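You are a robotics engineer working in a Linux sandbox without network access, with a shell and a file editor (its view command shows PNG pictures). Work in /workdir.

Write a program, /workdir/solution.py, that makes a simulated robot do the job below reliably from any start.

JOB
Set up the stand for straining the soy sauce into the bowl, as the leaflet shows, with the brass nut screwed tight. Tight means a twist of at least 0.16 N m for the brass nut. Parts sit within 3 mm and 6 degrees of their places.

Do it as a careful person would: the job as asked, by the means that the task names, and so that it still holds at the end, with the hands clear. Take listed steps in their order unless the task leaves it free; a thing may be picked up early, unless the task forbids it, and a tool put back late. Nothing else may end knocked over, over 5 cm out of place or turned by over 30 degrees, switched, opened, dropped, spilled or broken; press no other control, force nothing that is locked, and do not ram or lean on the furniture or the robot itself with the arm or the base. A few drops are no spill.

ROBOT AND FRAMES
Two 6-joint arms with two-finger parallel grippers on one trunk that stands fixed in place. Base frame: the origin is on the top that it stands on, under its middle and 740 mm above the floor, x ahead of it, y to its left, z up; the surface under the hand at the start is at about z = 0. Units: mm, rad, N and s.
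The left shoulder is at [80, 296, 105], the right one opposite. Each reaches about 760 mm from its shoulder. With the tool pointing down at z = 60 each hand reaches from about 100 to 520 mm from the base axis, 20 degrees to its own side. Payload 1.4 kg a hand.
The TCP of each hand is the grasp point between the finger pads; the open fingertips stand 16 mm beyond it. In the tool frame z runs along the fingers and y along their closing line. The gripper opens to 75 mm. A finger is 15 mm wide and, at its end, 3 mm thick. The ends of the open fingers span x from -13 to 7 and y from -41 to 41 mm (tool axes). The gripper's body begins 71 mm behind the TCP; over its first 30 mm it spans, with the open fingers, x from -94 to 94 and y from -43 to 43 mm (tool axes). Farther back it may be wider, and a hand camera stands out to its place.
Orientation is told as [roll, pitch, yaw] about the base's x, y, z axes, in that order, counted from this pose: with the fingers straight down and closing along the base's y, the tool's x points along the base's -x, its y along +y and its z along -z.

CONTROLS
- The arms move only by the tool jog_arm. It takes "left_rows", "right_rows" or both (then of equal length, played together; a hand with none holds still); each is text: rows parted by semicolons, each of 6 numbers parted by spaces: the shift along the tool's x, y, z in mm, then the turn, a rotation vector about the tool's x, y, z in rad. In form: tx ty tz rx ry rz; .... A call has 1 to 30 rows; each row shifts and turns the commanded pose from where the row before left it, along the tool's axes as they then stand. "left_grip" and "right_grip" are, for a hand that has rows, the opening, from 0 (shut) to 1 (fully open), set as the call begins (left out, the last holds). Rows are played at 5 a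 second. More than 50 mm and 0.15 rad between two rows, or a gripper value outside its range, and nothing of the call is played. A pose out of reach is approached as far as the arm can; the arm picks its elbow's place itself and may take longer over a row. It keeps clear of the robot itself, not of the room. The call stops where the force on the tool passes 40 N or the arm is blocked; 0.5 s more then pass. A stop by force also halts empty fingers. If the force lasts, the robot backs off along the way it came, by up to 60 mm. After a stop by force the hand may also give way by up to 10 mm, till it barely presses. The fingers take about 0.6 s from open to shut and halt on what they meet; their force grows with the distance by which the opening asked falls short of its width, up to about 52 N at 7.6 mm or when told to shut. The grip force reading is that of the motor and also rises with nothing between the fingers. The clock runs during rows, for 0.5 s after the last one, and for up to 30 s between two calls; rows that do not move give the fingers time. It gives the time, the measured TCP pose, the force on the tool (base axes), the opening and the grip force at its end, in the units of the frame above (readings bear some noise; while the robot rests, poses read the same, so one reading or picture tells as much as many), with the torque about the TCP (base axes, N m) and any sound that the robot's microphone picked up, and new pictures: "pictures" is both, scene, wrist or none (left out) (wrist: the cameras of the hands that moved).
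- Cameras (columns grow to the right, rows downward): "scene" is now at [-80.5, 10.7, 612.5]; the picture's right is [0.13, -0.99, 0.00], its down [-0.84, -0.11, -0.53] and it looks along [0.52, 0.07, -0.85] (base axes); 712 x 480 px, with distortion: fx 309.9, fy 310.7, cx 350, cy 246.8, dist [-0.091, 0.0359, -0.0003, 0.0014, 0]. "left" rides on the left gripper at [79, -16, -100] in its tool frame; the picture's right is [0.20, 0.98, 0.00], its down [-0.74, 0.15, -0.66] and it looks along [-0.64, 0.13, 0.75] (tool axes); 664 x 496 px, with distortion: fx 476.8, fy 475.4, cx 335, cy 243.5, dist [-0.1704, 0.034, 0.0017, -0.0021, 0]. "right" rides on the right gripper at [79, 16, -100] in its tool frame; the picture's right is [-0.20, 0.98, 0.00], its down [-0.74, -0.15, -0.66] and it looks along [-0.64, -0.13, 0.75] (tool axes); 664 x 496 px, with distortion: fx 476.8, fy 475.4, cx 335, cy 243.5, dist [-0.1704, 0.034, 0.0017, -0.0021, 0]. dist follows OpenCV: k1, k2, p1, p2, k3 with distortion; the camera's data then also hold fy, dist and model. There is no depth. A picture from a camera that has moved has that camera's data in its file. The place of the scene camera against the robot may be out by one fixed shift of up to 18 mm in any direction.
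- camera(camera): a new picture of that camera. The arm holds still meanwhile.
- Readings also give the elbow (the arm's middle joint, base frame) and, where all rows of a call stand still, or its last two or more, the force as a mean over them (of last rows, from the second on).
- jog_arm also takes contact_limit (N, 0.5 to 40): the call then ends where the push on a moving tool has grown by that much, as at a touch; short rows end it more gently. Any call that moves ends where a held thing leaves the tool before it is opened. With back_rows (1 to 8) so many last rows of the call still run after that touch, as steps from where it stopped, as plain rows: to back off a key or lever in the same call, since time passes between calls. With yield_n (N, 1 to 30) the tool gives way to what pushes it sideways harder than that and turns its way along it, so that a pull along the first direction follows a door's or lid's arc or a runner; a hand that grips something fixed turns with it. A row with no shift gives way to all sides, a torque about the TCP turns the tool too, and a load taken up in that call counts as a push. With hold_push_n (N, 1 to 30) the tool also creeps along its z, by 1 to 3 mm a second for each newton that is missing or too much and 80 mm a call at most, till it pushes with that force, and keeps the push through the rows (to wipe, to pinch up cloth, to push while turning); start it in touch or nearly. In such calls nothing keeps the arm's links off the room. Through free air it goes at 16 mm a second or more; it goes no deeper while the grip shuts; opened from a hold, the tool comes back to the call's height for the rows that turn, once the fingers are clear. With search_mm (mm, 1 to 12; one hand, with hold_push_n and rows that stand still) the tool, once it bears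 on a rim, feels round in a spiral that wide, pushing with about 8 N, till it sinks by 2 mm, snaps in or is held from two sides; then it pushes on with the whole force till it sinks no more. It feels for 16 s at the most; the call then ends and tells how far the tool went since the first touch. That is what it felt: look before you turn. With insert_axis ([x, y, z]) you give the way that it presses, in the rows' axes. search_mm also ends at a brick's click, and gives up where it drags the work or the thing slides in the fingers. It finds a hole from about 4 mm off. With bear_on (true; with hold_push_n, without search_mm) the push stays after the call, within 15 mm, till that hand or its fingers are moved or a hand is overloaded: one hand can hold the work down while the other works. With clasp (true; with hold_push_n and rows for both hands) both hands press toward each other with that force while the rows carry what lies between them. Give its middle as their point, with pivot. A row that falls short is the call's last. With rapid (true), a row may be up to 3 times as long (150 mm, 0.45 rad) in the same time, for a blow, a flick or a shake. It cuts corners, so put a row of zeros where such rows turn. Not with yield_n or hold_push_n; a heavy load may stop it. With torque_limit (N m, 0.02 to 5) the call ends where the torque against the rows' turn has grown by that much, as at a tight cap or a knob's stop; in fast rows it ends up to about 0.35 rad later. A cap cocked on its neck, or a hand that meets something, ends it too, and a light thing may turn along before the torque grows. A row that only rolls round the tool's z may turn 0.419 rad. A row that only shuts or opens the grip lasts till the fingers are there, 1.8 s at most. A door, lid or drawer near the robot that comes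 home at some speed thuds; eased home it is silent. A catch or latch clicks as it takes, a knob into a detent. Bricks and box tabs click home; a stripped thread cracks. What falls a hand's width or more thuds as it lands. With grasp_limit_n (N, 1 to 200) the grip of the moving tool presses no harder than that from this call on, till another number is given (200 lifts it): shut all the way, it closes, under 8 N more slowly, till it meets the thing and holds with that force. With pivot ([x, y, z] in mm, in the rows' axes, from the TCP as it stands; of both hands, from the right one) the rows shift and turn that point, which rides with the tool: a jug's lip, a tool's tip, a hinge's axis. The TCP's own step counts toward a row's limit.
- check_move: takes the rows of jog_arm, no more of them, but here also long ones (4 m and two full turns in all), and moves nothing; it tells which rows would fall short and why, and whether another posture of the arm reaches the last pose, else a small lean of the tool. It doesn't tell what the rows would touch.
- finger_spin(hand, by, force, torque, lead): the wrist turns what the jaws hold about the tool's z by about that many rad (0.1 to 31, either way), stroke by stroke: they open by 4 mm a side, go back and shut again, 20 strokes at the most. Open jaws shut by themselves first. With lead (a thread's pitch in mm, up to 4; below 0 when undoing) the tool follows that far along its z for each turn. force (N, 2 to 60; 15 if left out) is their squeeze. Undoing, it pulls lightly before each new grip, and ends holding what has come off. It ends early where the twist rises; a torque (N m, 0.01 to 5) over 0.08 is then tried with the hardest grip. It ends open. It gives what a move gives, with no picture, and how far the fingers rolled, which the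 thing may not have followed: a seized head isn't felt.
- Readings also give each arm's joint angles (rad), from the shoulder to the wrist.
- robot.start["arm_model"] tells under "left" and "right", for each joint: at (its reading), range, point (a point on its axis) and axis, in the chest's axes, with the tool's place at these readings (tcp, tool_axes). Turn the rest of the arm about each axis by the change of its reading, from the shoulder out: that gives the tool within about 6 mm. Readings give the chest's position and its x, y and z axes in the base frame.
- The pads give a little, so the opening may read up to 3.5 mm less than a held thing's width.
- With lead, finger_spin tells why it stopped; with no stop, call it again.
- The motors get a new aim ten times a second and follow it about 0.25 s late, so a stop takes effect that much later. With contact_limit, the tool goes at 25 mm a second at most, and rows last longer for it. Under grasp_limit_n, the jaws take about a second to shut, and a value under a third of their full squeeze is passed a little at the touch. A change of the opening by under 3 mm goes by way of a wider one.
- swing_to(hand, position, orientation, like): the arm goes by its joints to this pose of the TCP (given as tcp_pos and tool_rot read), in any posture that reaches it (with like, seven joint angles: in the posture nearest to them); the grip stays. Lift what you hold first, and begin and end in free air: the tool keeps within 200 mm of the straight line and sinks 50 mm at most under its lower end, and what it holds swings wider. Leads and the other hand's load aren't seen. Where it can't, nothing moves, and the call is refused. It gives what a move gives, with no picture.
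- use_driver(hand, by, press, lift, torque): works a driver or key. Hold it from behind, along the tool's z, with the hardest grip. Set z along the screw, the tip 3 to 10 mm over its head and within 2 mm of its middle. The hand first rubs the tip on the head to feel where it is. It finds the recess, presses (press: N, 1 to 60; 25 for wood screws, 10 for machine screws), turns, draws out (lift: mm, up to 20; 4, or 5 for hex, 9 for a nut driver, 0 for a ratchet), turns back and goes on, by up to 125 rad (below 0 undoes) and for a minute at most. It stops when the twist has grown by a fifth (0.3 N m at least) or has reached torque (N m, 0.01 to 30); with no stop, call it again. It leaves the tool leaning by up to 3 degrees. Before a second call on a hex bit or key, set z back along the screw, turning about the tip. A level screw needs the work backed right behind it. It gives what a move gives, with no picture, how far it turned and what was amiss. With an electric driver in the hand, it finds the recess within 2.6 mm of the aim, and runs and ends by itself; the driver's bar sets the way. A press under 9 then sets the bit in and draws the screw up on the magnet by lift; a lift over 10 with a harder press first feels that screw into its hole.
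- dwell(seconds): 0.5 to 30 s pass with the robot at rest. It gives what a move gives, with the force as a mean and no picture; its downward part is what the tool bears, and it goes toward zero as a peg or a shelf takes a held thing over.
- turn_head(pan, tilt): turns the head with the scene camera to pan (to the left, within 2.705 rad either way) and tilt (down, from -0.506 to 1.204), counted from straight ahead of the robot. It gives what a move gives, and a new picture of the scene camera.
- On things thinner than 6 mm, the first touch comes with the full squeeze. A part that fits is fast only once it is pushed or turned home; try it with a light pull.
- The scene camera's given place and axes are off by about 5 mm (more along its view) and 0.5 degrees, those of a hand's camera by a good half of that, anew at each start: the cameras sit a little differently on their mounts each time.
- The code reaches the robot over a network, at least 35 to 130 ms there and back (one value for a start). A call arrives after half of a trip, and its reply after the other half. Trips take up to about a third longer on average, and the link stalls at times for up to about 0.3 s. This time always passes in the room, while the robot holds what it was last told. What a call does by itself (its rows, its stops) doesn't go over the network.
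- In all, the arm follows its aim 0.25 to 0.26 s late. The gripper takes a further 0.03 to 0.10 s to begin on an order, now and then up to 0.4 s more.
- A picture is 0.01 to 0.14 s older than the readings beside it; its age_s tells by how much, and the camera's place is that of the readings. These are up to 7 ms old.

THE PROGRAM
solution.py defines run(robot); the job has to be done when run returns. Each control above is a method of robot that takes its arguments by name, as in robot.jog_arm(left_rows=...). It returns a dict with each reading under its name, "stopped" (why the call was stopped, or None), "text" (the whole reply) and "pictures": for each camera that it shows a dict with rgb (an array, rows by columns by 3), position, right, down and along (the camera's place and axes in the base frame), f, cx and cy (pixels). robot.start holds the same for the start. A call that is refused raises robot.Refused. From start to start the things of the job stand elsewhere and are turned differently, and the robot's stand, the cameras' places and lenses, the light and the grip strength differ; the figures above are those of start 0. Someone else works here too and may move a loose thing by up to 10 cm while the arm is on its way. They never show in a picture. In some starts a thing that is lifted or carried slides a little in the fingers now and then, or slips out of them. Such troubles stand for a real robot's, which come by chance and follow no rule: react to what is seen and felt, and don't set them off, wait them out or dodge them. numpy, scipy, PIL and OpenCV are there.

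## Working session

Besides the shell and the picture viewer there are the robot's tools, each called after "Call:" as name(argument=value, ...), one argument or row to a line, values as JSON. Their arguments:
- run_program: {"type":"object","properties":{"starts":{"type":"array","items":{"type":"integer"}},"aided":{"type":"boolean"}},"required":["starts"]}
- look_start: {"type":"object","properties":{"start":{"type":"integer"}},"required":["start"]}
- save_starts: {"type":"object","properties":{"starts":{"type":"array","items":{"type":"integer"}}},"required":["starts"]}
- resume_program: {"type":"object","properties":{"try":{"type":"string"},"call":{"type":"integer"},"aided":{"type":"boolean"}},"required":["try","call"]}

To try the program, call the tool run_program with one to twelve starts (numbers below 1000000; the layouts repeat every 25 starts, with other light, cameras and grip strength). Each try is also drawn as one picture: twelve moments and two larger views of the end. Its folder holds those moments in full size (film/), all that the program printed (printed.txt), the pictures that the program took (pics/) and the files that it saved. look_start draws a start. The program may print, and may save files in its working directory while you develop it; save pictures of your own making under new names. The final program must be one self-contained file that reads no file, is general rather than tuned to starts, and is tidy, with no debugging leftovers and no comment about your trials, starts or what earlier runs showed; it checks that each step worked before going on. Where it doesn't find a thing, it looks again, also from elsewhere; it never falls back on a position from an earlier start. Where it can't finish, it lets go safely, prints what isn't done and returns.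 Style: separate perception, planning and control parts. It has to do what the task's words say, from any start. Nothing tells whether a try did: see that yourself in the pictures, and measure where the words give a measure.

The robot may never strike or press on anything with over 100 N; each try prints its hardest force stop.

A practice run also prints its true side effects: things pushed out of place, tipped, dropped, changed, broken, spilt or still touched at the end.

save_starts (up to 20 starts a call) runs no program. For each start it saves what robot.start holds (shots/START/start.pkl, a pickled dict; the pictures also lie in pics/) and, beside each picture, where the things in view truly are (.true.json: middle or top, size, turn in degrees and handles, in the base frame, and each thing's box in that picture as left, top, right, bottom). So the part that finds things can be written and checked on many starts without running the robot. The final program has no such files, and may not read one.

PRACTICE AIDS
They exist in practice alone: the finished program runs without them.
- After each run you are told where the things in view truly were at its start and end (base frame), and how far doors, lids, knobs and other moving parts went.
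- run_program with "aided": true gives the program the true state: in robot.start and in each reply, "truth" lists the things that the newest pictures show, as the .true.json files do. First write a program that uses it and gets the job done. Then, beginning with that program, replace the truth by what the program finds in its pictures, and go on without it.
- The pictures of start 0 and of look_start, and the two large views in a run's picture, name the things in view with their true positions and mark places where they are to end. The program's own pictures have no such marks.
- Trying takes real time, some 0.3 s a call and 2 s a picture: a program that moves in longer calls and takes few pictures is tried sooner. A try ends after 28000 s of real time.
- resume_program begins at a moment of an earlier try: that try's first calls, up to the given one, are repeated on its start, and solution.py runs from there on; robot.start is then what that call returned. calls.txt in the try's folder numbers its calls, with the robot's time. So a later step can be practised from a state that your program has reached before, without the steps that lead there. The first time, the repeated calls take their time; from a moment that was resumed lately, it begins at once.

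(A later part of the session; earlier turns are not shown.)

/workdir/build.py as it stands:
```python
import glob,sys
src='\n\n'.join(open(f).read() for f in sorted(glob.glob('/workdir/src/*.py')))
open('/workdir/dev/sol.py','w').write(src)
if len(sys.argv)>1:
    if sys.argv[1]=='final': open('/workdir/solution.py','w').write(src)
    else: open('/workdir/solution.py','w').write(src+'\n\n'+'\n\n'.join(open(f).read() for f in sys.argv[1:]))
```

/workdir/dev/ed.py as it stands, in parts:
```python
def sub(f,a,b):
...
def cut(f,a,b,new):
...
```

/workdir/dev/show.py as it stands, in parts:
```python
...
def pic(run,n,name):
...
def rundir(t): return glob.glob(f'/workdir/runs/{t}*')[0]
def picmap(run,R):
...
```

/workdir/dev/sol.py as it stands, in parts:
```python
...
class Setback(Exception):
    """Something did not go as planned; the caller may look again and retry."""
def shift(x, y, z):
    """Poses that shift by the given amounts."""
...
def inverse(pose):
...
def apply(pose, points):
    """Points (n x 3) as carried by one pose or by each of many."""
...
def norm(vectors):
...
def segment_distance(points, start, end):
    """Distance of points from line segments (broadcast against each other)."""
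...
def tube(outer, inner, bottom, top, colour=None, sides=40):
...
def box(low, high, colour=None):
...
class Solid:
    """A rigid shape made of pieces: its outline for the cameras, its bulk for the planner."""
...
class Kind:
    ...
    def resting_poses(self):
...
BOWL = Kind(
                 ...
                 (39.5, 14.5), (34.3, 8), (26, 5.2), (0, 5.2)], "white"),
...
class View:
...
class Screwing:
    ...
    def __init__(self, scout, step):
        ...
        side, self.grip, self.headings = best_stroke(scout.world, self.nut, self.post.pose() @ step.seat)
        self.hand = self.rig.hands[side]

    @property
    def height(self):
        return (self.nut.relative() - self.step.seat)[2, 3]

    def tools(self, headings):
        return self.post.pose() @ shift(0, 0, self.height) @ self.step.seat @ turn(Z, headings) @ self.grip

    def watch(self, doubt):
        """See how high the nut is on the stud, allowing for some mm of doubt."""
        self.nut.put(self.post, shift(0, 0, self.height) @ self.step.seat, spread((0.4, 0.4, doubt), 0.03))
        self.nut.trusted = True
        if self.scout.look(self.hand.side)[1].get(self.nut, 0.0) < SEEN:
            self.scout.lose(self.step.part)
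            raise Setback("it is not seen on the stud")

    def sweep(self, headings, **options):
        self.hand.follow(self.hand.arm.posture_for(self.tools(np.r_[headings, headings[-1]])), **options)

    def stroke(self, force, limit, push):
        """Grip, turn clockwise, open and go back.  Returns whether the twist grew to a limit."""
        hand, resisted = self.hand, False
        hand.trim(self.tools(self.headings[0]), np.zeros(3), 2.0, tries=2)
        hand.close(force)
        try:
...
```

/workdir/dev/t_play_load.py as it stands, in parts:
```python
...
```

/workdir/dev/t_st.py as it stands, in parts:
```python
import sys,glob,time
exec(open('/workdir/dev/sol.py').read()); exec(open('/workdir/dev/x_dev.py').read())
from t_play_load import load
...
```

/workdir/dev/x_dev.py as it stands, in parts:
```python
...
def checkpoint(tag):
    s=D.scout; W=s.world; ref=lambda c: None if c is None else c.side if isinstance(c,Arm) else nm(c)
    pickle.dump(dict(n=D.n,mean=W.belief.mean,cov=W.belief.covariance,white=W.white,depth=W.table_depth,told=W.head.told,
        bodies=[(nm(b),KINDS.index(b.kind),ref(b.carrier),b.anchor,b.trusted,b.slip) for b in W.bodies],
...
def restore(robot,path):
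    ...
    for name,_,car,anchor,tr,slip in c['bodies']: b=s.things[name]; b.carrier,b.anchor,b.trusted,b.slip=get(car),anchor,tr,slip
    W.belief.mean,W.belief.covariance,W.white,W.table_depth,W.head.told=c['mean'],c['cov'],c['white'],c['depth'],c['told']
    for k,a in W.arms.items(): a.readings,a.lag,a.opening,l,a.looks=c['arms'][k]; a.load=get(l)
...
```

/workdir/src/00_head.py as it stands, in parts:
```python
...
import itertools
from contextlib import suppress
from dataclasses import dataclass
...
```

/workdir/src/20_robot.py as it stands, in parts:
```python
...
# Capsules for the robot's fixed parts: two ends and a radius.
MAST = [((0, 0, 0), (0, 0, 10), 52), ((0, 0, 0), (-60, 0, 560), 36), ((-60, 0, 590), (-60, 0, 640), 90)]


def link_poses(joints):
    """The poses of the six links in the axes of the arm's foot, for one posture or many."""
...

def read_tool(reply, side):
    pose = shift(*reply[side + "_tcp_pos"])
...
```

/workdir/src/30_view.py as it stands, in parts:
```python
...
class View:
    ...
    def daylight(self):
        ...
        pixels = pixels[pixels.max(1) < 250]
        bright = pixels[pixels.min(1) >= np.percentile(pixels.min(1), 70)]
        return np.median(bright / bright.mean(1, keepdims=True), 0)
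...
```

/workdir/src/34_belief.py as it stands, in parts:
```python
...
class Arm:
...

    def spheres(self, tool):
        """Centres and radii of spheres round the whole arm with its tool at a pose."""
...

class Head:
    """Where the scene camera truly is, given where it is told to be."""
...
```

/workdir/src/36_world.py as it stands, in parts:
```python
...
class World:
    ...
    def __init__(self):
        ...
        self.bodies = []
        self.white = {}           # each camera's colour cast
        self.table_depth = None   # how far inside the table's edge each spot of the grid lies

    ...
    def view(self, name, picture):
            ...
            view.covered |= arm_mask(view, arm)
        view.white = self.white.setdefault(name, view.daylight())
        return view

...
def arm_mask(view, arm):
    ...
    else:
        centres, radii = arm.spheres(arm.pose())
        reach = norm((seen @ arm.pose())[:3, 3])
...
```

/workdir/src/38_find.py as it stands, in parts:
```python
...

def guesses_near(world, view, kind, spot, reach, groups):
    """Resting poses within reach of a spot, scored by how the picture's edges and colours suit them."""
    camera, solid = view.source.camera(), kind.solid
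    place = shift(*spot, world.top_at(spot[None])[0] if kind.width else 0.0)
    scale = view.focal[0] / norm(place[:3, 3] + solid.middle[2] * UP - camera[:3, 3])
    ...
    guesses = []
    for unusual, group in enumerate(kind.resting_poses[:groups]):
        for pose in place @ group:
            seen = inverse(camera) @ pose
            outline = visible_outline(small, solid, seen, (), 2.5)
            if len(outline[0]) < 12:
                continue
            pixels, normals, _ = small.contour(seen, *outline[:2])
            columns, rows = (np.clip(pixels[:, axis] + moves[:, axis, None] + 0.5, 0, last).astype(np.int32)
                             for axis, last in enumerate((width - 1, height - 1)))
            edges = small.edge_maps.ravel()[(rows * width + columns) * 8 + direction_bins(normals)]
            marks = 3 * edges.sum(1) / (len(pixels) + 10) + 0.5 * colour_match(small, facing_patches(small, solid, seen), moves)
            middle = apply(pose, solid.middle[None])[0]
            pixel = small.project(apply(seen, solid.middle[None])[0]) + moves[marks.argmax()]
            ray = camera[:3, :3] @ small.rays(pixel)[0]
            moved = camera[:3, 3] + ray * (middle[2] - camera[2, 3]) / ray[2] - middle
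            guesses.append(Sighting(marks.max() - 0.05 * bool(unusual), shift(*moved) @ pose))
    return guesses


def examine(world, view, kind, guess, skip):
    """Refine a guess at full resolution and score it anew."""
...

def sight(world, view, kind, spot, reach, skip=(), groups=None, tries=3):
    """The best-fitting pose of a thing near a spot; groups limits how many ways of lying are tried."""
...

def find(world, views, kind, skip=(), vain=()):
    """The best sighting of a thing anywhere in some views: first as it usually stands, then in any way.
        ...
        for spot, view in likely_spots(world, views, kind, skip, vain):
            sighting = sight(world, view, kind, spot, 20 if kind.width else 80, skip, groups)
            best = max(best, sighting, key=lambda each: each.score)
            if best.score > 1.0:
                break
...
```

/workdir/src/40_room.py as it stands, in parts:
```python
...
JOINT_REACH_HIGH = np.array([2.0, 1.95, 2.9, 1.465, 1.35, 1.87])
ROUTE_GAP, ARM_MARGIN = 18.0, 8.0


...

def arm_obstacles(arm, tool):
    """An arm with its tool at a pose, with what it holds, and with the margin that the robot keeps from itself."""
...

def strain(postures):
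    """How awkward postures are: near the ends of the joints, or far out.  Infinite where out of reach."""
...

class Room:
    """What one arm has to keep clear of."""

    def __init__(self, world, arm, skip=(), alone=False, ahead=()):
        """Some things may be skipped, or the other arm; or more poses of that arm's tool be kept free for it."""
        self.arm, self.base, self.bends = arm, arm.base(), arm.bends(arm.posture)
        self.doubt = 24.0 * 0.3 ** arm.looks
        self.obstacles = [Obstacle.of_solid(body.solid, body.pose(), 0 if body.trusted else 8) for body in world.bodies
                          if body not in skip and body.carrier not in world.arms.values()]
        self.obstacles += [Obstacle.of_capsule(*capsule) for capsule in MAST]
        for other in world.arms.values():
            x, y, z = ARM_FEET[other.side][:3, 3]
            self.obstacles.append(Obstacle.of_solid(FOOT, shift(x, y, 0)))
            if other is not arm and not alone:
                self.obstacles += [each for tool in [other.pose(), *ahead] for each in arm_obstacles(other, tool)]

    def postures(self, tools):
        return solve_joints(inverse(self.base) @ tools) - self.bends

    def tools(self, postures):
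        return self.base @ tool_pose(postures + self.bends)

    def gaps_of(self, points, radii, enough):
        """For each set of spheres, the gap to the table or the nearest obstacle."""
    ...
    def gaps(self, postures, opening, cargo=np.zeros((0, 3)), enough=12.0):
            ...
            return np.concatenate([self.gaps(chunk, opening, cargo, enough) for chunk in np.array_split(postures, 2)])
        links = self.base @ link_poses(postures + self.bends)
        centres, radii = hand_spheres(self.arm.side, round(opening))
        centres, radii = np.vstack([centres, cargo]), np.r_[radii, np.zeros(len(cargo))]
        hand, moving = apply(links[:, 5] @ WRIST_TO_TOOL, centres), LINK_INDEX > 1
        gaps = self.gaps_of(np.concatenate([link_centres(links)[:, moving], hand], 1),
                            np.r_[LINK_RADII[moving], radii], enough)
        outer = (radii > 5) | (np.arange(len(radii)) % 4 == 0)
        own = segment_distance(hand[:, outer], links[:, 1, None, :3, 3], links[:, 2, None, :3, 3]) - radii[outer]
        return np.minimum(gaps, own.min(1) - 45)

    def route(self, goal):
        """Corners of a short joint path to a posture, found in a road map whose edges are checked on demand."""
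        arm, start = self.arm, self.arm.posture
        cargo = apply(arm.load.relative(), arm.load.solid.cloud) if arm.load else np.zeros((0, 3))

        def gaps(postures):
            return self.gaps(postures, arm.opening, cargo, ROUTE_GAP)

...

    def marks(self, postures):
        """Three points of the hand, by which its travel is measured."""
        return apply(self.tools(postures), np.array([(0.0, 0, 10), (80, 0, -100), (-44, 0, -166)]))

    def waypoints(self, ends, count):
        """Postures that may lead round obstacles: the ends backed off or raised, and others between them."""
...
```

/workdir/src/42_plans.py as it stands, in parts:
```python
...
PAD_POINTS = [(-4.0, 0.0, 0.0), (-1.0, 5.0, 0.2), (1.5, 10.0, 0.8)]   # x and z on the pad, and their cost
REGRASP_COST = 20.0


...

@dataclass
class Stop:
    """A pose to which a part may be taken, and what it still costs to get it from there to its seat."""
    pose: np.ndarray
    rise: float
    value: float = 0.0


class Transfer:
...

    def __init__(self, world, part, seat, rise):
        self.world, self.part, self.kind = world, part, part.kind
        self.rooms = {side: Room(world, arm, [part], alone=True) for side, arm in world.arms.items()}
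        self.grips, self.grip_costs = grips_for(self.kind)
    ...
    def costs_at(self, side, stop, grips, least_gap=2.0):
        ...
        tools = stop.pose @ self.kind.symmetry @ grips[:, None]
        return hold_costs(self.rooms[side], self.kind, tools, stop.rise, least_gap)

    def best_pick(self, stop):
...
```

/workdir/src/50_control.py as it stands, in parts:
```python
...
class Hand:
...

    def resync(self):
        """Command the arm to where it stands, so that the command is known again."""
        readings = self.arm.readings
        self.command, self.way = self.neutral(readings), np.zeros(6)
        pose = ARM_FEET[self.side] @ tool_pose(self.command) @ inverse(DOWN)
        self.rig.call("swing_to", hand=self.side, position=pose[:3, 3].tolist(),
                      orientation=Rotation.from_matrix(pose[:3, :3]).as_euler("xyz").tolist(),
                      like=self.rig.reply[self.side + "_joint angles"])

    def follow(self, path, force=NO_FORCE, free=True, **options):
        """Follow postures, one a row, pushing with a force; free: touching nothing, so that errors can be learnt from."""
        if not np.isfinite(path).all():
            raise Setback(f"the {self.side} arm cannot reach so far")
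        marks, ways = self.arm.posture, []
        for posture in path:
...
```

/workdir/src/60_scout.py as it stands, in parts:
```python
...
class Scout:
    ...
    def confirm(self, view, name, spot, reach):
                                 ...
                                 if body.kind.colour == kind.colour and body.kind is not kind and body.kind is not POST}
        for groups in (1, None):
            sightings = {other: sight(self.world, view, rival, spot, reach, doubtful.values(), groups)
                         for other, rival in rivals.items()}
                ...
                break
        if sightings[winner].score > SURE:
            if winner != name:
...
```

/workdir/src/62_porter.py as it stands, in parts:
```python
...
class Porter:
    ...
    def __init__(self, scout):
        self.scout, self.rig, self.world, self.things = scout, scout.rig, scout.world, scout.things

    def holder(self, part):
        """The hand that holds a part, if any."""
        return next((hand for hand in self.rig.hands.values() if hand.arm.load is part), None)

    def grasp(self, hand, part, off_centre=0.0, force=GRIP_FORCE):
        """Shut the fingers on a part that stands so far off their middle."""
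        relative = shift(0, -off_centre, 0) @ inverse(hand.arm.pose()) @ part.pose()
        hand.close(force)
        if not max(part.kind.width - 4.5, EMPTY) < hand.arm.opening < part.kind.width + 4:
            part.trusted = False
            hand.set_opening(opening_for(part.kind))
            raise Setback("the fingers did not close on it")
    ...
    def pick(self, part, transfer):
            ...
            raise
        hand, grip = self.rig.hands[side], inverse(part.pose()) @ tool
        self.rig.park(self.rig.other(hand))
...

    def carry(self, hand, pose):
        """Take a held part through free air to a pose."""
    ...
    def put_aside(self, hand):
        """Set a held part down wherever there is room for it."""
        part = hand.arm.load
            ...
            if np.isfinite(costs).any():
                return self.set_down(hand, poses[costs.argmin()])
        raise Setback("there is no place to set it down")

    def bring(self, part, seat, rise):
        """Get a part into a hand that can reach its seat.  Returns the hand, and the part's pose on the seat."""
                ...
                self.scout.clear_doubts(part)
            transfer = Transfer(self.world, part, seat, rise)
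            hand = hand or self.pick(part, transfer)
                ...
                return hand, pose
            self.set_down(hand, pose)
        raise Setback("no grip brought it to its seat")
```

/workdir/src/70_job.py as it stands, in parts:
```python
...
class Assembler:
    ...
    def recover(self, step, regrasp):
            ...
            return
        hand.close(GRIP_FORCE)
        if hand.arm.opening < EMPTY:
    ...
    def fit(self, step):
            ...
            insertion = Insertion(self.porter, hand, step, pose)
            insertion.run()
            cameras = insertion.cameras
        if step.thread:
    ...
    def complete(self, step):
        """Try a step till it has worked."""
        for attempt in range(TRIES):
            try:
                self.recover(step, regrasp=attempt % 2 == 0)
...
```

```bash
cd /workdir/dev; cat show.py | head -14; cat > t_white.py <<'E'
from t_cup import *
import re,glob
np.set_printoptions(precision=2,suppress=True,linewidth=200)
def est(rgb,p):
    px=rgb[::4,::4].reshape(-1,3).astype(np.float32); px=px[px.max(1)<250]; b=px[px.min(1)>=np.percentile(px.min(1),p)]
    return np.median(b/b.mean(1,keepdims=True),0)
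for f in sorted(glob.glob('../runs/02[45]_*/log.txt')):
    run=rundir(f.split('/')[-2]); R=load(run+'/rec.pkl'); M=picmap(run,R); ck=pickle.load(open(run+'/ck_survey.pkl','rb'))
    regs={r['pic']:r for r in R if r['k']=='reg'}
    for cam in ('left','right','scene'):
        keys=[k for k in M if k[1]==cam]; ref=[]
        for k in keys[:40]:
            if k in regs and regs[k]['verdict'].get('bowl',0)>.6 or cam=='scene' and k in regs:
                v=View(pic(run,*M[k])); r=regs[k]; m=v.silhouette(BOWL.solid,inverse(r['cam'])@dict(r['bodies']).get('bowl',shift(0,0,-9999)))
                px=v.rgb[m].astype(float); px=px[px.max(1)<250] if len(px) else px
                if len(px)>300: b=px[px.min(1)>=np.percentile(px.min(1),50)]; ref.append(np.median(b/b.mean(1,keepdims=True),0))
            if len(ref)>3: break
        if not ref: continue
        ref=np.median(ref,0); first=pic(run,*M[keys[0]])['rgb']; tab=[pic(run,*M[k])['rgb'] for k in keys[2:6]] if cam!='scene' else [first]
        print(run[-3:],cam,'bowl',ref,'used',ck['white'][cam]-ref,'wall',est(first,70)-ref,'p90',est(tab[0],90)-ref,'p95',est(tab[0],96)-ref)
E
python3 t_white.py
```

```text
from tru import *
from t_play_load import load
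import sys,os
KK={**FURNITURE,**PART_KINDS}
def pic(run,n,name):
    f=f'{run}/pics/{n:03d}_{name}'; j=json.load(open(f+'.json')); j['rgb']=cv2.imread(f+'.png')[...,::-1].copy(); return j
def rundir(t): return glob.glob(f'/workdir/runs/{t}*')[0]
def picmap(run,R):
    calls=[(r['n'],r['args'].get('camera','scene')) for r in R if r['k']=='call' and r['control'] in('camera','turn_head')]
    files=sorted((int(os.path.basename(f).split('_')[0]),os.path.basename(f)[:-4].split('_')[1]) for f in glob.glob(run+'/pics/*.png')); 
    return dict(zip(calls[::-1],files[::-1]))
if __name__=='__main__':
    run=rundir(sys.argv[1]); R=load(run+'/rec.pkl'); M=picmap(run,R); ims=[]; raw='raw' in sys.argv; zoom='zoom' in sys.argv
    for n in [int(a) for a in sys.argv[2:] if a.isdigit()]:
101 left bowl [1.01 1.02 0.97] used [ 0.04 -0.   -0.05] wall [ 0.01 -0.   -0.01] p90 [ 0.03 -0.   -0.03] p95 [ 0.03 -0.   -0.03]
101 right bowl [0.99 1.02 0.99] used [ 0.03  0.   -0.06] wall [ 0.01  0.   -0.01] p90 [ 0.01  0.   -0.01] p95 [ 0.04 -0.   -0.04]
107 right bowl [0.96 1.03 1.01] used [ 0.03  0.   -0.04] wall [ 0.01  0.01 -0.02] p90 [ 0.01  0.   -0.01] p95 [ 0.01  0.   -0.01]
108 left bowl [0.93 1.03 1.05] used [ 0.06 -0.   -0.06] wall [ 0.03  0.01 -0.04] p90 [ 0.05  0.01 -0.08] p95 [ 0.06  0.02 -0.09]
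108 right bowl [0.89 1.02 1.09] used [ 0.19 -0.   -0.19] wall [ 0.06 -0.   -0.05] p90 [ 0.06 -0.   -0.06] p95 [ 0.07 -0.01 -0.06]
109 left bowl [0.96 1.07 0.98] used [ 0.01 -0.   -0.06] wall [ 0.02 -0.   -0.01] p90 [ 0.04 -0.01 -0.03] p95 [ 0.02 -0.01 -0.02]
109 right bowl [0.97 1.01 1.01] used [ 0.03  0.   -0.04] wall [-0.  0.  0.] p90 [ 0.03  0.   -0.02] p95 [ 0.03  0.   -0.02]
112 left bowl [0.98 1.03 0.99] used [ 0.03 -0.01 -0.04] wall [ 0.01 -0.   -0.01] p90 [ 0.01 -0.01 -0.  ] p95 [ 0.01 -0.01 -0.  ]
112 right bowl [0.99 1.01 1.  ] used [ 0.03 -0.   -0.07] wall [ 0.01  0.   -0.02] p90 [ 0.03 -0.   -0.04] p95 [ 0.03 -0.   -0.04]
124 left bowl [1.02 1.01 0.97] used [ 0.03 -0.   -0.05] wall [ 0.01 -0.   -0.01] p90 [ 0.03 -0.   -0.03] p95 [ 0.03 -0.   -0.03]
124 right bowl [0.98 1.02 1.  ] used [ 0.05 -0.   -0.07] wall [-0.1   0.16 -0.06] p90 [-0.09  0.15 -0.06] p95 [-0.09  0.15 -0.06]
102 left bowl [0.92 1.02 1.06] used [ 0.05  0.   -0.07] wall [ 0.02  0.   -0.02] p90 [ 0.04 -0.   -0.04] p95 [ 0.05 -0.   -0.04]
102 right bowl [0.93 1.02 1.06] used [ 0.19  0.   -0.19] wall [ 0.02  0.01 -0.02] p90 [ 0.02  0.   -0.02] p95 [ 0.05  0.   -0.05]
103 left bowl [0.99 1.03 0.99] used [ 0.04 -0.   -0.04] wall [ 0.02 -0.   -0.02] p90 [ 0.04 -0.   -0.04] p95 [ 0.02 -0.   -0.01]
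103 right bowl [0.96 1.02 1.02] used [ 0.04 -0.   -0.07] wall [ 0.01  0.   -0.02] p90 [ 0.04 -0.   -0.04] p95 [ 0.04 -0.   -0.04]
104 left bowl [0.9  1.03 1.07] used [ 0.2 -0.  -0.2] wall [ 0.03 -0.   -0.03] p90 [ 0.04 -0.01 -0.04] p95 [ 0.06 -0.01 -0.05]
106 left bowl [0.99 1.03 0.97] used [ 0.04 -0.01 -0.03] wall [ 0.01 -0.   -0.01] p90 [ 0.01 -0.01 -0.  ] p95 [ 0.01 -0.01 -0.  ]
106 right bowl [1.03 1.02 0.95] used [ 0.03 -0.   -0.03] wall [ 0.01 -0.   -0.02] p90 [ 0.03 -0.   -0.03] p95 [ 0.03 -0.   -0.03]
114 left bowl [0.95 1.01 1.04] used [ 0.02 -0.   -0.06] wall [ 0.03  0.   -0.03] p90 [ 0.03  0.   -0.03] p95 [ 0.03 -0.   -0.03]
114 right bowl [0.97 1.03 1.01] used [ 0.03 -0.   -0.02] wall [ 0.02 -0.   -0.02] p90 [ 0. -0.  0.] p95 [ 0.02 -0.   -0.01]
118 left bowl [1.04 1.02 0.95] used [ 0.01 -0.   -0.03] wall [ 0.01  0.   -0.  ] p90 [ 0. -0. -0.] p95 [ 0. -0.  0.]
149 left bowl [0.98 1.04 0.98] used [ 0.04 -0.   -0.07] wall [ 0.02  0.   -0.03] p90 [ 0.02 -0.   -0.01] p95 [ 0.02 -0.01 -0.01]
149 right bowl [0.99 1.03 0.98] used [ 0.19  0.   -0.19] wall [ 0.01  0.   -0.02] p90 [ 0.03 -0.   -0.03] p95 [ 0.03 -0.   -0.03]
```

```bash
cd /workdir/dev; cat t_find.py; cat tru.py; cat t_plan.py; ls ../runs | tr '\n' ' '
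```

```text
from tru import *
import sys
NAME={v:k for k,v in KN.items()}
def mid(k,P): return k.centre(P)
def survey(s,show=True):
    L=survey_log(s); W=World(); TR=truth(L); V=[]; T0=time.time()
    for e in L[4:7]:
        r=e['rep']
        for sd in SIDES: W.arms[sd].note(read_joints(r,sd),np.zeros(6),r[sd+'_gripper_width'])
        V.append(r['pictures']['scene'])
    V=[W.view('scene',p) for p in V]; out=[]
    for k in [BASE,GREEN_BOARD,BLUE_BOARD,LEAFLET,TUB,POST,BOWL,SPACER,DISC,NUT,BASKET,RING_ARM,RING_ARM,FUNNEL,CUP]:
        t0=time.time()
        if k is LEAFLET:
            sp=W.bodies[0].pose()[:2,3]+(250,-170); g=sight(W,clearest_view(V,sp,200),k,sp,150)
        elif k is POST: g=Sighting(1,W.bodies[1].pose()@POST_HOLDER)
        else: g=find(W,V,k)
        d,t=min([(norm(mid(k,g.pose)-mid(k,tpose(t))),t) for t in TR if KN[t['name']] is k],default=(-1,None),key=lambda a:a[0])
        dy=(to_step(inverse(tpose(t))@g.pose)[5] if t and k in(RING_ARM,CUP,GREEN_BOARD,BLUE_BOARD,BASE) else 0)
        out.append(f'{NAME[k].split()[-1][:4]} {g.score:.2f}/{d:.0f}'+(f'/t{tilt_of(g.pose):.1f}' if tilt_of(g.pose)>.25 else '')+(f'/y{dy:.1f}' if abs(dy)>.15 else '')+('!!' if d>30 else ''))
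        b=W.add(k); b.put(None,g.pose,resting_spread(k,g.pose))
        if k is LEAFLET:
            for v in V: W.register(v,W.bodies)
            W.table_depth=table_spots(W,V)
    if show: print(s,f'{time.time()-T0:.0f}s',' '.join(out),flush=True)
    return W,V
if __name__=='__main__':
    for s in map(int,sys.argv[1:]): survey(s)
from sol import *
import pickle,glob,json,time
from mont import mont
np.set_printoptions(precision=2,suppress=True,linewidth=170)
KN={'catch bowl':BOWL,'square post':POST,'ring arm':RING_ARM,'steel funnel':FUNNEL,'gauze disc':DISC,'red spacer':SPACER,'strainer cup':CUP,'seed basket':BASKET,'brass nut':NUT,'blue board':BLUE_BOARD,'green board':GREEN_BOARD,'slate base':BASE,'washing tub':TUB,'straining stand leaflet':LEAFLET}
def survey_log(s): return pickle.load(open(glob.glob(f'/workdir/runs/01[12]_start{s}/log.pkl')[0],'rb'))
def truth(L):
    out={}
    for e in L:
        for t in e['rep'].get('truth',[]):
            if t['name'] in KN: out[(t['name'],round(t['centre'][0]/30) if t['name']=='ring arm' else 0,round(t['centre'][1]/30) if t['name']=='ring arm' else 0)]=t
    return list(out.values())
def tpose(t):
    k=KN[t['name']]; yaw=np.radians(t['yaw']+(0 if k in(CUP,TUB) else 90))
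    return shift(*t['centre'])@turn(Z,yaw)@shift(*-(k.solid.middle if k not in (TUB,LEAFLET) else np.array([0,0,t['centre'][2]])))
STARTS=[s for s in range(25) if s!=17]
def overlay(view,cam,items,scale=1,col=(255,0,255),im=None):
    if im is None: im=cv2.resize(view.rgb[...,::-1],None,fx=scale,fy=scale,interpolation=cv2.INTER_CUBIC)
    C=inverse(cam)
    for i,(s,M) in enumerate(items):
        P=s.outline(C@M,3/view.focal[0]/scale**.5)[0]; Xc=apply(C@M,P); Xc=Xc[view.shows(Xc)]
        for s2,M2 in items: Xc=Xc[~s2.hides(C@M2,Xc)]
        for u in (view.project(Xc)+.5)*scale-.5: cv2.circle(im,(int(u[0]*16),int(u[1]*16)),9,col,-1,cv2.LINE_AA,4)
    return im
from tru import *
import sys
def world_of(s):
    W=World(); TH={}
    for t in truth(survey_log(s)):
        k=KN[t['name']]; b=W.add(k); b.trusted=k not in (TUB,LEAFLET); b.name=t['name']; b.put(None,tpose(t),spread(1,.01)); TH.setdefault(k,[]).append(b)
    gb=TH[GREEN_BOARD][0].pose()[:3,3]
    for k,o in ((BASE,(-5,-250)),(LEAFLET,(255,-440)),(TUB,(80,-760))):
        if k not in TH: b=W.add(k); b.trusted=k is BASE; b.put(None,shift(gb[0]+o[0],gb[1]+o[1],0),spread(1,.01)); TH[k]=[b]
    for a in W.arms.values(): a.note(PARKED.copy(),np.zeros(6),75); a.looks=9
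    g=TABLE_GRID; W.table_depth=np.minimum(np.minimum(g[:,0]-20,700-g[:,0]),780-abs(g[:,1]))
    return W,TH
def desc(k,g):
    z=g[:3,2]; return f'lean {np.degrees(np.arccos(-z[2])):.0f} tcp {g[:3,3].round(0)}'
if __name__=='__main__':
  for st in STEPS:
    t0=time.time(); print(st.part,len(grips_for(st.kind)[0]),f'{time.time()-t0:.1f}s')
  for s in map(int,sys.argv[1:]):
    W,TH=world_of(s); N={'base':TH[BASE][0]}; print('== layout',s,N['base'].pose()[:2,3])
    for st in STEPS:
        if not TH.get(st.kind): print('  missing',st.part); b=W.add(st.kind); b.put(N[st.host],st.seat,spread(1,.01)); N[st.part]=b; continue
        b=N[st.part]=TH[st.kind].pop(0); t0=time.time(); out=''
        try:
            T=Transfer(W,b,N[st.host].pose()@st.seat,st.travel+12); nf={sd:int(np.isfinite(v).sum()) for sd,v in T.onward.items()}
            for it in range(3):
                side,tool=T.pick(LIFT+(20 if st.kind is POST else 0)); a=W.arms[side]
                R=Room(W,a); a.opening=opening_for(st.kind); q=R.postures(tool@shift(0,0,-STAND_OFF)); r1=R.route(q)
                g0=Room(W,a,[b]).gaps(R.postures(tool)[None],a.opening)[0]
                b.put(a,inverse(tool)@b.pose(),spread(1,.01)); a.load=b; a.note(a.posture_for(shift(0,0,LIFT+(20 if st.kind is POST else 0))@tool),np.zeros(6),st.kind.width)
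                stop,pose=T.destination(side); t2=pose@inverse(b.relative()); R=Room(W,a); q2=R.postures(shift(0,0,stop.rise)@t2); r2=R.route(q2)
                out+=f' {side[0]} {desc(st.kind,inverse(b.relative()))} gap {g0:.0f}/{R.gaps(R.postures(t2)[None],opening_for(st.kind))[0]:.0f} az {np.degrees(np.arctan2(t2[1,2],t2[0,2])):.0f} q {q2} r{len(r1)}{len(r2)}'
                if st.kind is NUT: out+=f' stroke {np.diff(longest_stroke(R,NUT,pose,inverse(b.relative())))}'
                if stop is T.seat:
                    a.note(q2,np.zeros(6),st.kind.width); o=W.arms['left' if side=='right' else 'right']
                    tg=pose[:3,3]+st.travel*UP; vp=viewpoints(Room(W,o),tg,220,.3,[a.camera()[:3,2]])
                    if vp: c=Room(W,o).tools(vp[0][1])@o.lens(); d=tg-c[:3,3]; out+=f' wit {vp[0][0]:.1f} d{norm(d):.0f} el{np.degrees(np.arcsin(-unit(d)[2])):.0f} x{np.degrees(np.arccos(unit(d)@a.camera()[:3,2])):.0f} r{len(Room(W,o).route(vp[0][1]))}'
                    else: out+=' NOWIT'
                a.load=None; b.put(None,pose,spread(1,.01)); a.note(a.posture_for(t2@shift(0,0,-STAND_OFF)),np.zeros(6),opening_for(st.kind)); out+=f' back{len(Room(W,a).route(PARKED))}'; a.note(PARKED.copy(),np.zeros(6),75)
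                if stop is T.seat: break
                out+=' REGRASP'
        except Setback as e: out+=f' FAIL {e}'
        for a in W.arms.values(): a.load=None; a.note(PARKED.copy(),np.zeros(6),75)
        b.put(N[st.host],st.seat,spread(1,.01))
        print(f'  {st.part:10s} {time.time()-t0:.1f}s',list(nf.values()),out,flush=True)
002_start1 004_start0 005_start0 006_start0 007_start0 008_start0 009_start0 010_start0 011_start0 011_start1 011_start10 011_start11 011_start2 011_start3 011_start4 011_start5 011_start6 011_start7 011_start8 011_start9 012_start12 012_start13 012_start14 012_start15 012_start16 012_start18 012_start19 012_start20 012_start21 012_start22 012_start23 012_start24 013_start0 013_start26 013_start28 014_start0 014_start25 015_start0 016_start0 016_start2 016_start6 016_start8 017_start0 017_start2 017_start6 017_start8 018_start0 019_start0 020_start0 021_start0 022_start0 023_start0 024_start101 024_start107 024_start108 024_start109 024_start112 024_start124 025_start102 025_start103 025_start104 025_start106 025_start114 025_start118 025_start149 026_start0 
```

```bash
cd /workdir/dev; cp -r ../src /tmp/src_025; python3 - <<'E'
from ed import *
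# colour cast
sub('src/30_view.py',"np.percentile(pixels.min(1), 70)]","np.percentile(pixels.min(1), 90)]")
sub('src/36_world.py',"        self.white = {}           # each camera's colour cast\n","        self.casts = {}           # each camera's colour cast, as each of its pictures had it\n")
sub('src/36_world.py',"        view.white = self.white.setdefault(name, view.daylight())\n",
"        self.casts.setdefault(name, []).append(view.daylight())\n        view.white = np.median(self.casts[name], 0)\n")
sub('dev/x_dev.py',"white=W.white","white=W.casts")
sub('dev/x_dev.py',"W.belief.covariance,W.white,W.table_depth,W.head.told=c['mean'],c['cov'],c['white'],","W.belief.covariance,W.casts,W.table_depth,W.head.told=c['mean'],c['cov'],{k:v for k,v in c['white'].items() if isinstance(v,list)},")
# all ways of lying
cut('src/38_find.py','def guesses_near(','    camera, solid = view.source.camera(), kind.solid\n    place','''def guesses_near(world, view, kind, spot, reach, group):
    """Resting poses of one group within reach of a spot, best first by how the picture's edges and colours suit them."""
''')
cut('src/38_find.py','    for unusual, group in enumerate','def examine(','''    for pose in place @ group:
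        seen = inverse(camera) @ pose
        outline = visible_outline(small, solid, seen, (), 2.5)
        if len(outline[0]) < 12:
            continue
        pixels, normals, _ = small.contour(seen, *outline[:2])
        columns, rows = (np.clip(pixels[:, axis] + moves[:, axis, None] + 0.5, 0, last).astype(np.int32)
                         for axis, last in enumerate((width - 1, height - 1)))
        edges = small.edge_maps.ravel()[(rows * width + columns) * 8 + direction_bins(normals)]
        marks = 3 * edges.sum(1) / (len(pixels) + 10) + 0.5 * colour_match(small, facing_patches(small, solid, seen), moves)
        middle = apply(pose, solid.middle[None])[0]
        pixel = small.project(apply(seen, solid.middle[None])[0]) + moves[marks.argmax()]
        ray = camera[:3, :3] @ small.rays(pixel)[0]
        moved = camera[:3, 3] + ray * (middle[2] - camera[2, 3]) / ray[2] - middle
        guesses.append(Sighting(marks.max(), shift(*moved) @ pose))
    return sorted(guesses, reverse=True)


''')
sub('src/38_find.py','''@dataclass
class Sighting:
    score: float
    pose: np.ndarray
''','''@dataclass
class Sighting:
    score: float
    pose: np.ndarray

    def __lt__(self, other):
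        return self.score < other.score
''')
cut('src/38_find.py','def sight(','def find(','''def sight(world, view, kind, spot, reach, skip=(), groups=None):
    """The best-fitting pose of a thing near a spot; groups limits how many ways of lying are tried."""
    world.recall(view)
    guesses = [guess for group in kind.resting_poses[:groups]
               for guess in guesses_near(world, view, kind, spot, reach, group)[:3]]
    sightings = [examine(world, view, kind, guess, skip) for guess in guesses
                 if guess.score > max(0.3, max(guesses).score - 0.3)]
    return max(sightings, default=Sighting(0.0, shift(*spot, 0)))


''')
sub('src/38_find.py','''            sighting = sight(world, view, kind, spot, 20 if kind.width else 80, skip, groups)
            best = max(best, sighting, key=lambda each: each.score)
''','''            best = max(best, sight(world, view, kind, spot, 20 if kind.width else 80, skip, groups))
''')
cut('src/60_scout.py','        for groups in (1, None):\n            sightings','        if sightings[winner].score > SURE','''        sightings = {other: sight(self.world, view, rival, spot, reach, doubtful.values()) for other, rival in rivals.items()}
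        winner = max(sightings, key=sightings.get)
''')
# guard
sub('src/20_robot.py','''def read_tool(reply''','''def arm_spheres(side, links, opening):
    """Centres and radii of spheres round a whole arm, its links first, for one set of link poses or many."""
    centres, radii = hand_spheres(side, round(opening))
    hand = apply(links[..., 5, :, :] @ WRIST_TO_TOOL, centres)
    return np.concatenate([link_centres(links), hand], -2), np.r_[LINK_RADII, radii]


def read_tool(reply''')
sub('src/20_robot.py','''((-60, 0, 590), (-60, 0, 640), 90)]
''','''((-60, 0, 590), (-60, 0, 640), 90)]
# The blocks that stand for an arm's foot and for the mast's when the robot keeps clear of itself.
GUARDED_FOOT, GUARDED_MAST = Solid(box((-36, -108, 0), (36, 108, 62))), Solid(tube(55, 0, 0, 45))
''')
cut('src/34_belief.py','    def spheres(self, tool):','class Head','''    def links(self, postures):
        """The true poses of the links in some postures."""
        return self.base() @ link_poses(postures + self.bends(postures))


''')
sub('src/36_world.py',"centres, radii = arm.spheres(arm.pose())","centres, radii = arm_spheres(arm.side, arm.links(arm.posture), arm.opening)")
sub('src/40_room.py',"ROUTE_GAP, ARM_MARGIN = 18.0, 8.0\n",'''ROUTE_GAP, ARM_MARGIN, GUARD_MARGIN = 18.0, 8.0, 20.0
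HAND_MARKS = np.array([(0.0, 0, 10), (80, 0, -100), (-44, 0, -166)])   # points by which a hand's travel is measured
''')
cut('src/40_room.py','def arm_obstacles(','def strain(','''def arm_obstacles(arm, links, margin):
    """An arm with its links at some poses."""
    centres, radii = arm_spheres(arm.side, links, arm.opening)
    groups = [slice(0, 7), slice(7, len(LINK_RADII)), np.nonzero(radii[len(LINK_RADII):] > 5)[0] + len(LINK_RADII)]
    fingers = apply(links[5] @ WRIST_TO_TOOL, np.array([(x, y * (arm.opening / 2 + 5), z) for y in (-1, 1)
                                                        for x, z in [(-3, 4), (-14, -22), (-15, -48), (-50, -48)]]))
    return ([Obstacle.of_spheres(centres[group], radii[group] + margin) for group in groups]
            + [Obstacle.of_spheres(fingers, np.tile([13.0, 23.0, 26.0, 26.0], 2) + margin)])


''')
cut('src/40_room.py','class Room:','    def postures(self','''class Room:
    """What one arm has to keep clear of: things where they truly are, and the robot as its own guard reckons it."""

    def __init__(self, world, arm, skip=(), alone=False, ahead=()):
        """Some things may be skipped; the other arm may count as parked, or as going on to more poses of its tool."""
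        self.arm, self.base, self.bends = arm, arm.base(), arm.bends(arm.posture)
        self.doubt = 24.0 * 0.3 ** arm.looks
        other = next(each for each in world.arms.values() if each is not arm)
        feet = [shift(*foot[:2, 3], 0) for foot in ARM_FEET.values()]
        mast = [Obstacle.of_capsule(*capsule) for capsule in MAST]
        self.obstacles = mast + [Obstacle.of_solid(FOOT, foot) for foot in feet]
        self.obstacles += [Obstacle.of_solid(body.solid, body.pose(), 0 if body.trusted else 8) for body in world.bodies
                           if body not in skip and body.carrier not in world.arms.values()]
        self.guarded = [Obstacle.of_solid(GUARDED_FOOT, foot, GUARD_MARGIN) for foot in feet]
        self.guarded += [Obstacle.of_solid(GUARDED_MAST, np.eye(4), GUARD_MARGIN), Obstacle.of_capsule(*MAST[1][:2], 46)]
        for posture in [PARKED] if alone else [other.posture, *map(other.posture_for, ahead)]:
            links = other.links(posture)
            self.obstacles += arm_obstacles(other, links, ARM_MARGIN)
            self.guarded += arm_obstacles(other, ARM_FEET[other.side] @ link_poses(posture), GUARD_MARGIN)
            if other.load and not alone:
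                self.obstacles.append(Obstacle.of_solid(other.load.solid, links[5] @ WRIST_TO_TOOL @ other.load.relative()))

''')
cut('src/40_room.py','        links = self.base @ link_poses(postures + self.bends)\n','    def route(','''        links = self.base @ link_poses(postures + self.bends)
        points, radii = arm_spheres(self.arm.side, links, opening)
        moving = np.r_[LINK_INDEX > 1, np.ones(len(radii) - len(LINK_INDEX), bool)]
        gaps = self.gaps_of(np.concatenate([points[:, moving], apply(links[:, 5] @ WRIST_TO_TOOL, cargo)], 1),
                            np.r_[radii[moving], np.zeros(len(cargo))], enough)
        return np.minimum(gaps, 1.5 * self.guard_gaps(postures, opening, enough / 1.5))

    def guard_gaps(self, postures, opening, enough):
        """The gap that each posture leaves to where the robot would stop the arm."""
        links = ARM_FEET[self.arm.side] @ link_poses(postures)
        points, radii = arm_spheres(self.arm.side, links, opening)
        hand = np.array([index for index in range(len(LINK_RADII), len(radii)) if radii[index] > 5 or index % 3 == 0])
        own = segment_distance(points[:, hand], links[:, 1, None, :3, 3], links[:, 2, None, :3, 3]) - radii[hand]
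        moving = np.r_[np.nonzero(LINK_INDEX > 1)[0], hand]
        return np.minimum(gaps_to(self.guarded, points[:, moving], radii[moving], enough), own.min(1) - 49)

''')
cut('src/40_room.py','    def marks(self','    def waypoints(','''    def marks(self, postures):
        return apply(self.tools(postures), HAND_MARKS)

''')
# shunned poses
sub('src/42_plans.py','''    def __init__(self, world, part, seat, rise):
        self.world, self.part, self.kind = world, part, part.kind
''','''    def __init__(self, world, part, seat, rise, failed):
        """Poses of the tool that have failed before are avoided where there are others."""
        self.world, self.part, self.kind, self.failed = world, part, part.kind, failed
''')
sub('src/42_plans.py','''        return hold_costs(self.rooms[side], self.kind, tools, stop.rise, least_gap)
''','''        likeness = sum(np.exp(-(norm(apply(tools - tool, HAND_MARKS)).max(-1) / 70) ** 2) for tool in self.failed)
        return hold_costs(self.rooms[side], self.kind, tools, stop.rise, least_gap) + FAILURE_COST * likeness
''')
sub('src/42_plans.py',"REGRASP_COST = 20.0\n","REGRASP_COST, FAILURE_COST = 20.0, 6.0\n")
sub('src/62_porter.py','''scout.world, scout.things

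    def holder''','''scout.world, scout.things
        self.failed = []   # poses of a tool at which the present step has gone wrong

    @contextmanager
    def trying(self, tool):
        """Remember a pose of the tool if what is done there fails."""
        try:
            yield
        except Setback:
            self.failed.append(tool)
            raise

    def holder''')
sub('src/00_head.py',"import suppress","import contextmanager, suppress")
cut('src/62_porter.py','        hand, grip = self.rig.hands[side], inverse','    def carry(','''        hand = self.rig.hands[side]
        self.rig.park(self.rig.other(hand))
        with self.trying(tool):
            self.grasp(hand, part, self.reach(hand, part, tool))
            hand.glide(shift(0, 0, rise) @ hand.arm.pose())
            self.check_hold(hand)
        return hand

    def reach(self, hand, part, tool):
        """Bring the open fingers round a part.  Returns how far it stands off their middle."""
        grip = inverse(part.pose()) @ tool
        hand.set_opening(opening_for(part.kind))
        self.rig.go(hand, hand.arm.posture_for(tool @ shift(0, 0, -STAND_OFF)))
        for back in (20.0, 0.0, 0.0):
            before = part.pose()
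            if self.scout.look(hand.side)[1].get(part, 1.0) < BELIED or norm((part.pose() - before)[:3, 3]) > 10:
                part.trusted = False
                raise Setback("it is not where it was")
            tool = part.pose() @ grip @ shift(0, 0, -back)
            if norm((tool - hand.arm.pose())[:3, 3]) > 4:
                hand.glide(tool)
            hand.trim(tool, np.zeros(3), 1.2 if back == 0 else 3.0)
        return (inverse(hand.arm.pose()) @ tool)[1, 3]

''')
sub('src/62_porter.py',"def grasp(self, hand, part, off_centre=0.0, force=GRIP_FORCE):","def grasp(self, hand, part, off_centre):")
sub('src/62_porter.py',"hand.close(force)","hand.close(GRIP_FORCE)")
sub('src/62_porter.py',"Transfer(self.world, part, seat, rise)","Transfer(self.world, part, seat, rise, self.failed)")
sub('src/62_porter.py','''            self.set_down(hand, pose)
        raise Setback("no grip''','''            with self.trying(pose @ inverse(part.relative())):
                self.set_down(hand, pose)
        raise Setback("no grip''')
sub('src/62_porter.py','''                return self.set_down(hand, poses[costs.argmin()])
''','''                self.set_down(hand, poses[costs.argmin()])
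                part.trusted = False
                return
''')
sub('src/62_porter.py','"""Set a held part down wherever there is room for it."""','"""Set a held part down wherever there is room for it, to be looked at anew."""')
sub('src/70_job.py','''            insertion.run()
''','''            with self.porter.trying(insertion.tool_at(0)):
                insertion.run()
''')
sub('src/70_job.py','''        """Try a step till it has worked."""
''','''        """Try a step till it has worked."""
        self.porter.failed.clear()
''')
cut('src/50_control.py','    def resync(self):','    def follow(','''    def resync(self):
        """Command the arm to where it stands, or a little back, so that the command is known again."""
        self.way = np.zeros(6)
        for back in (0, 12, 25):
            self.command = self.neutral(solve_joints(tool_pose(self.arm.readings) @ shift(0, 0, -back)))
            pose = ARM_FEET[self.side] @ tool_pose(self.command) @ inverse(DOWN)
            with suppress(Setback):
                self.rig.call("swing_to", hand=self.side, position=pose[:3, 3].tolist(),
                              orientation=Rotation.from_matrix(pose[:3, :3]).as_euler("xyz").tolist(),
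                              like=self.rig.reply[self.side + "_joint angles"])
                return
        self.command = self.neutral(self.arm.readings)

''')
E
cd ..; python3 build.py; grep -n "spheres(" src/*.py
```

```text
src/20_robot.py:65:def arm_spheres(side, links, opening):
src/20_robot.py:67:    centres, radii = hand_spheres(side, round(opening))
src/20_robot.py:136:def hand_spheres(side, opening):
src/36_world.py:154:        centres, radii = arm_spheres(arm.side, arm.links(arm.posture), arm.opening)
src/40_room.py:30:    def of_spheres(cls, centres, radii):
src/40_room.py:54:    centres, radii = arm_spheres(arm.side, links, arm.opening)
src/40_room.py:58:    return ([Obstacle.of_spheres(centres[group], radii[group] + margin) for group in groups]
src/40_room.py:59:            + [Obstacle.of_spheres(fingers, np.tile([13.0, 23.0, 26.0, 26.0], 2) + margin)])
src/40_room.py:110:        points, radii = arm_spheres(self.arm.side, links, opening)
src/40_room.py:119:        points, radii = arm_spheres(self.arm.side, links, opening)
src/42_plans.py:26:        centres, radii = hand_spheres(None, round(opening))
```

```bash
cd /workdir; ls; wc -l src/*; python3 build.py; ls dev | head -100
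```

```text
build.py
dev
pics
runs
shots
solution.py
src
start0
view
    22 src/00_head.py
   263 src/10_geometry.py
   152 src/20_robot.py
   148 src/25_kit.py
   146 src/30_view.py
   147 src/32_fit.py
   170 src/34_belief.py
   177 src/36_world.py
   168 src/38_find.py
   180 src/40_room.py
   205 src/42_plans.py
   235 src/50_control.py
   182 src/60_scout.py
   153 src/62_porter.py
   114 src/64_fitting.py
    86 src/66_screwing.py
   150 src/70_job.py
  2698 total
ba.py
ba0.pkl
ba1.pkl
basic.py
calls.py
d.py
ed.py
err.py
err2.py
fing.pkl
fing.py
k0.py
leaf.py
load0.py
log.txt
mkres.py
mont.py
rec.pkl
refit.py
shapes.py
show.py
sol.py
t_bowl.py
t_bowl2.py
t_bowl3.py
t_col.py
t_cup.py
t_ekf.py
t_find.py
t_find2.py
t_fr.py
t_fr2.py
t_fr3.py
t_g2.py
t_g3.py
t_guard.py
t_kin.py
t_nr.py
t_plan.py
t_play.py
t_play2.py
t_play_load.py
t_rd.py
t_short.py
t_sp.py
t_sp2.py
t_st.py
t_sup.py
t_white.py
tru.py
vis.py
x_a.py
x_ck.py
x_ctl.py
x_dev.py
x_f.py
x_guard.py
x_n.py
x_play.py
x_r.py
x_t.py
zoom.py
```

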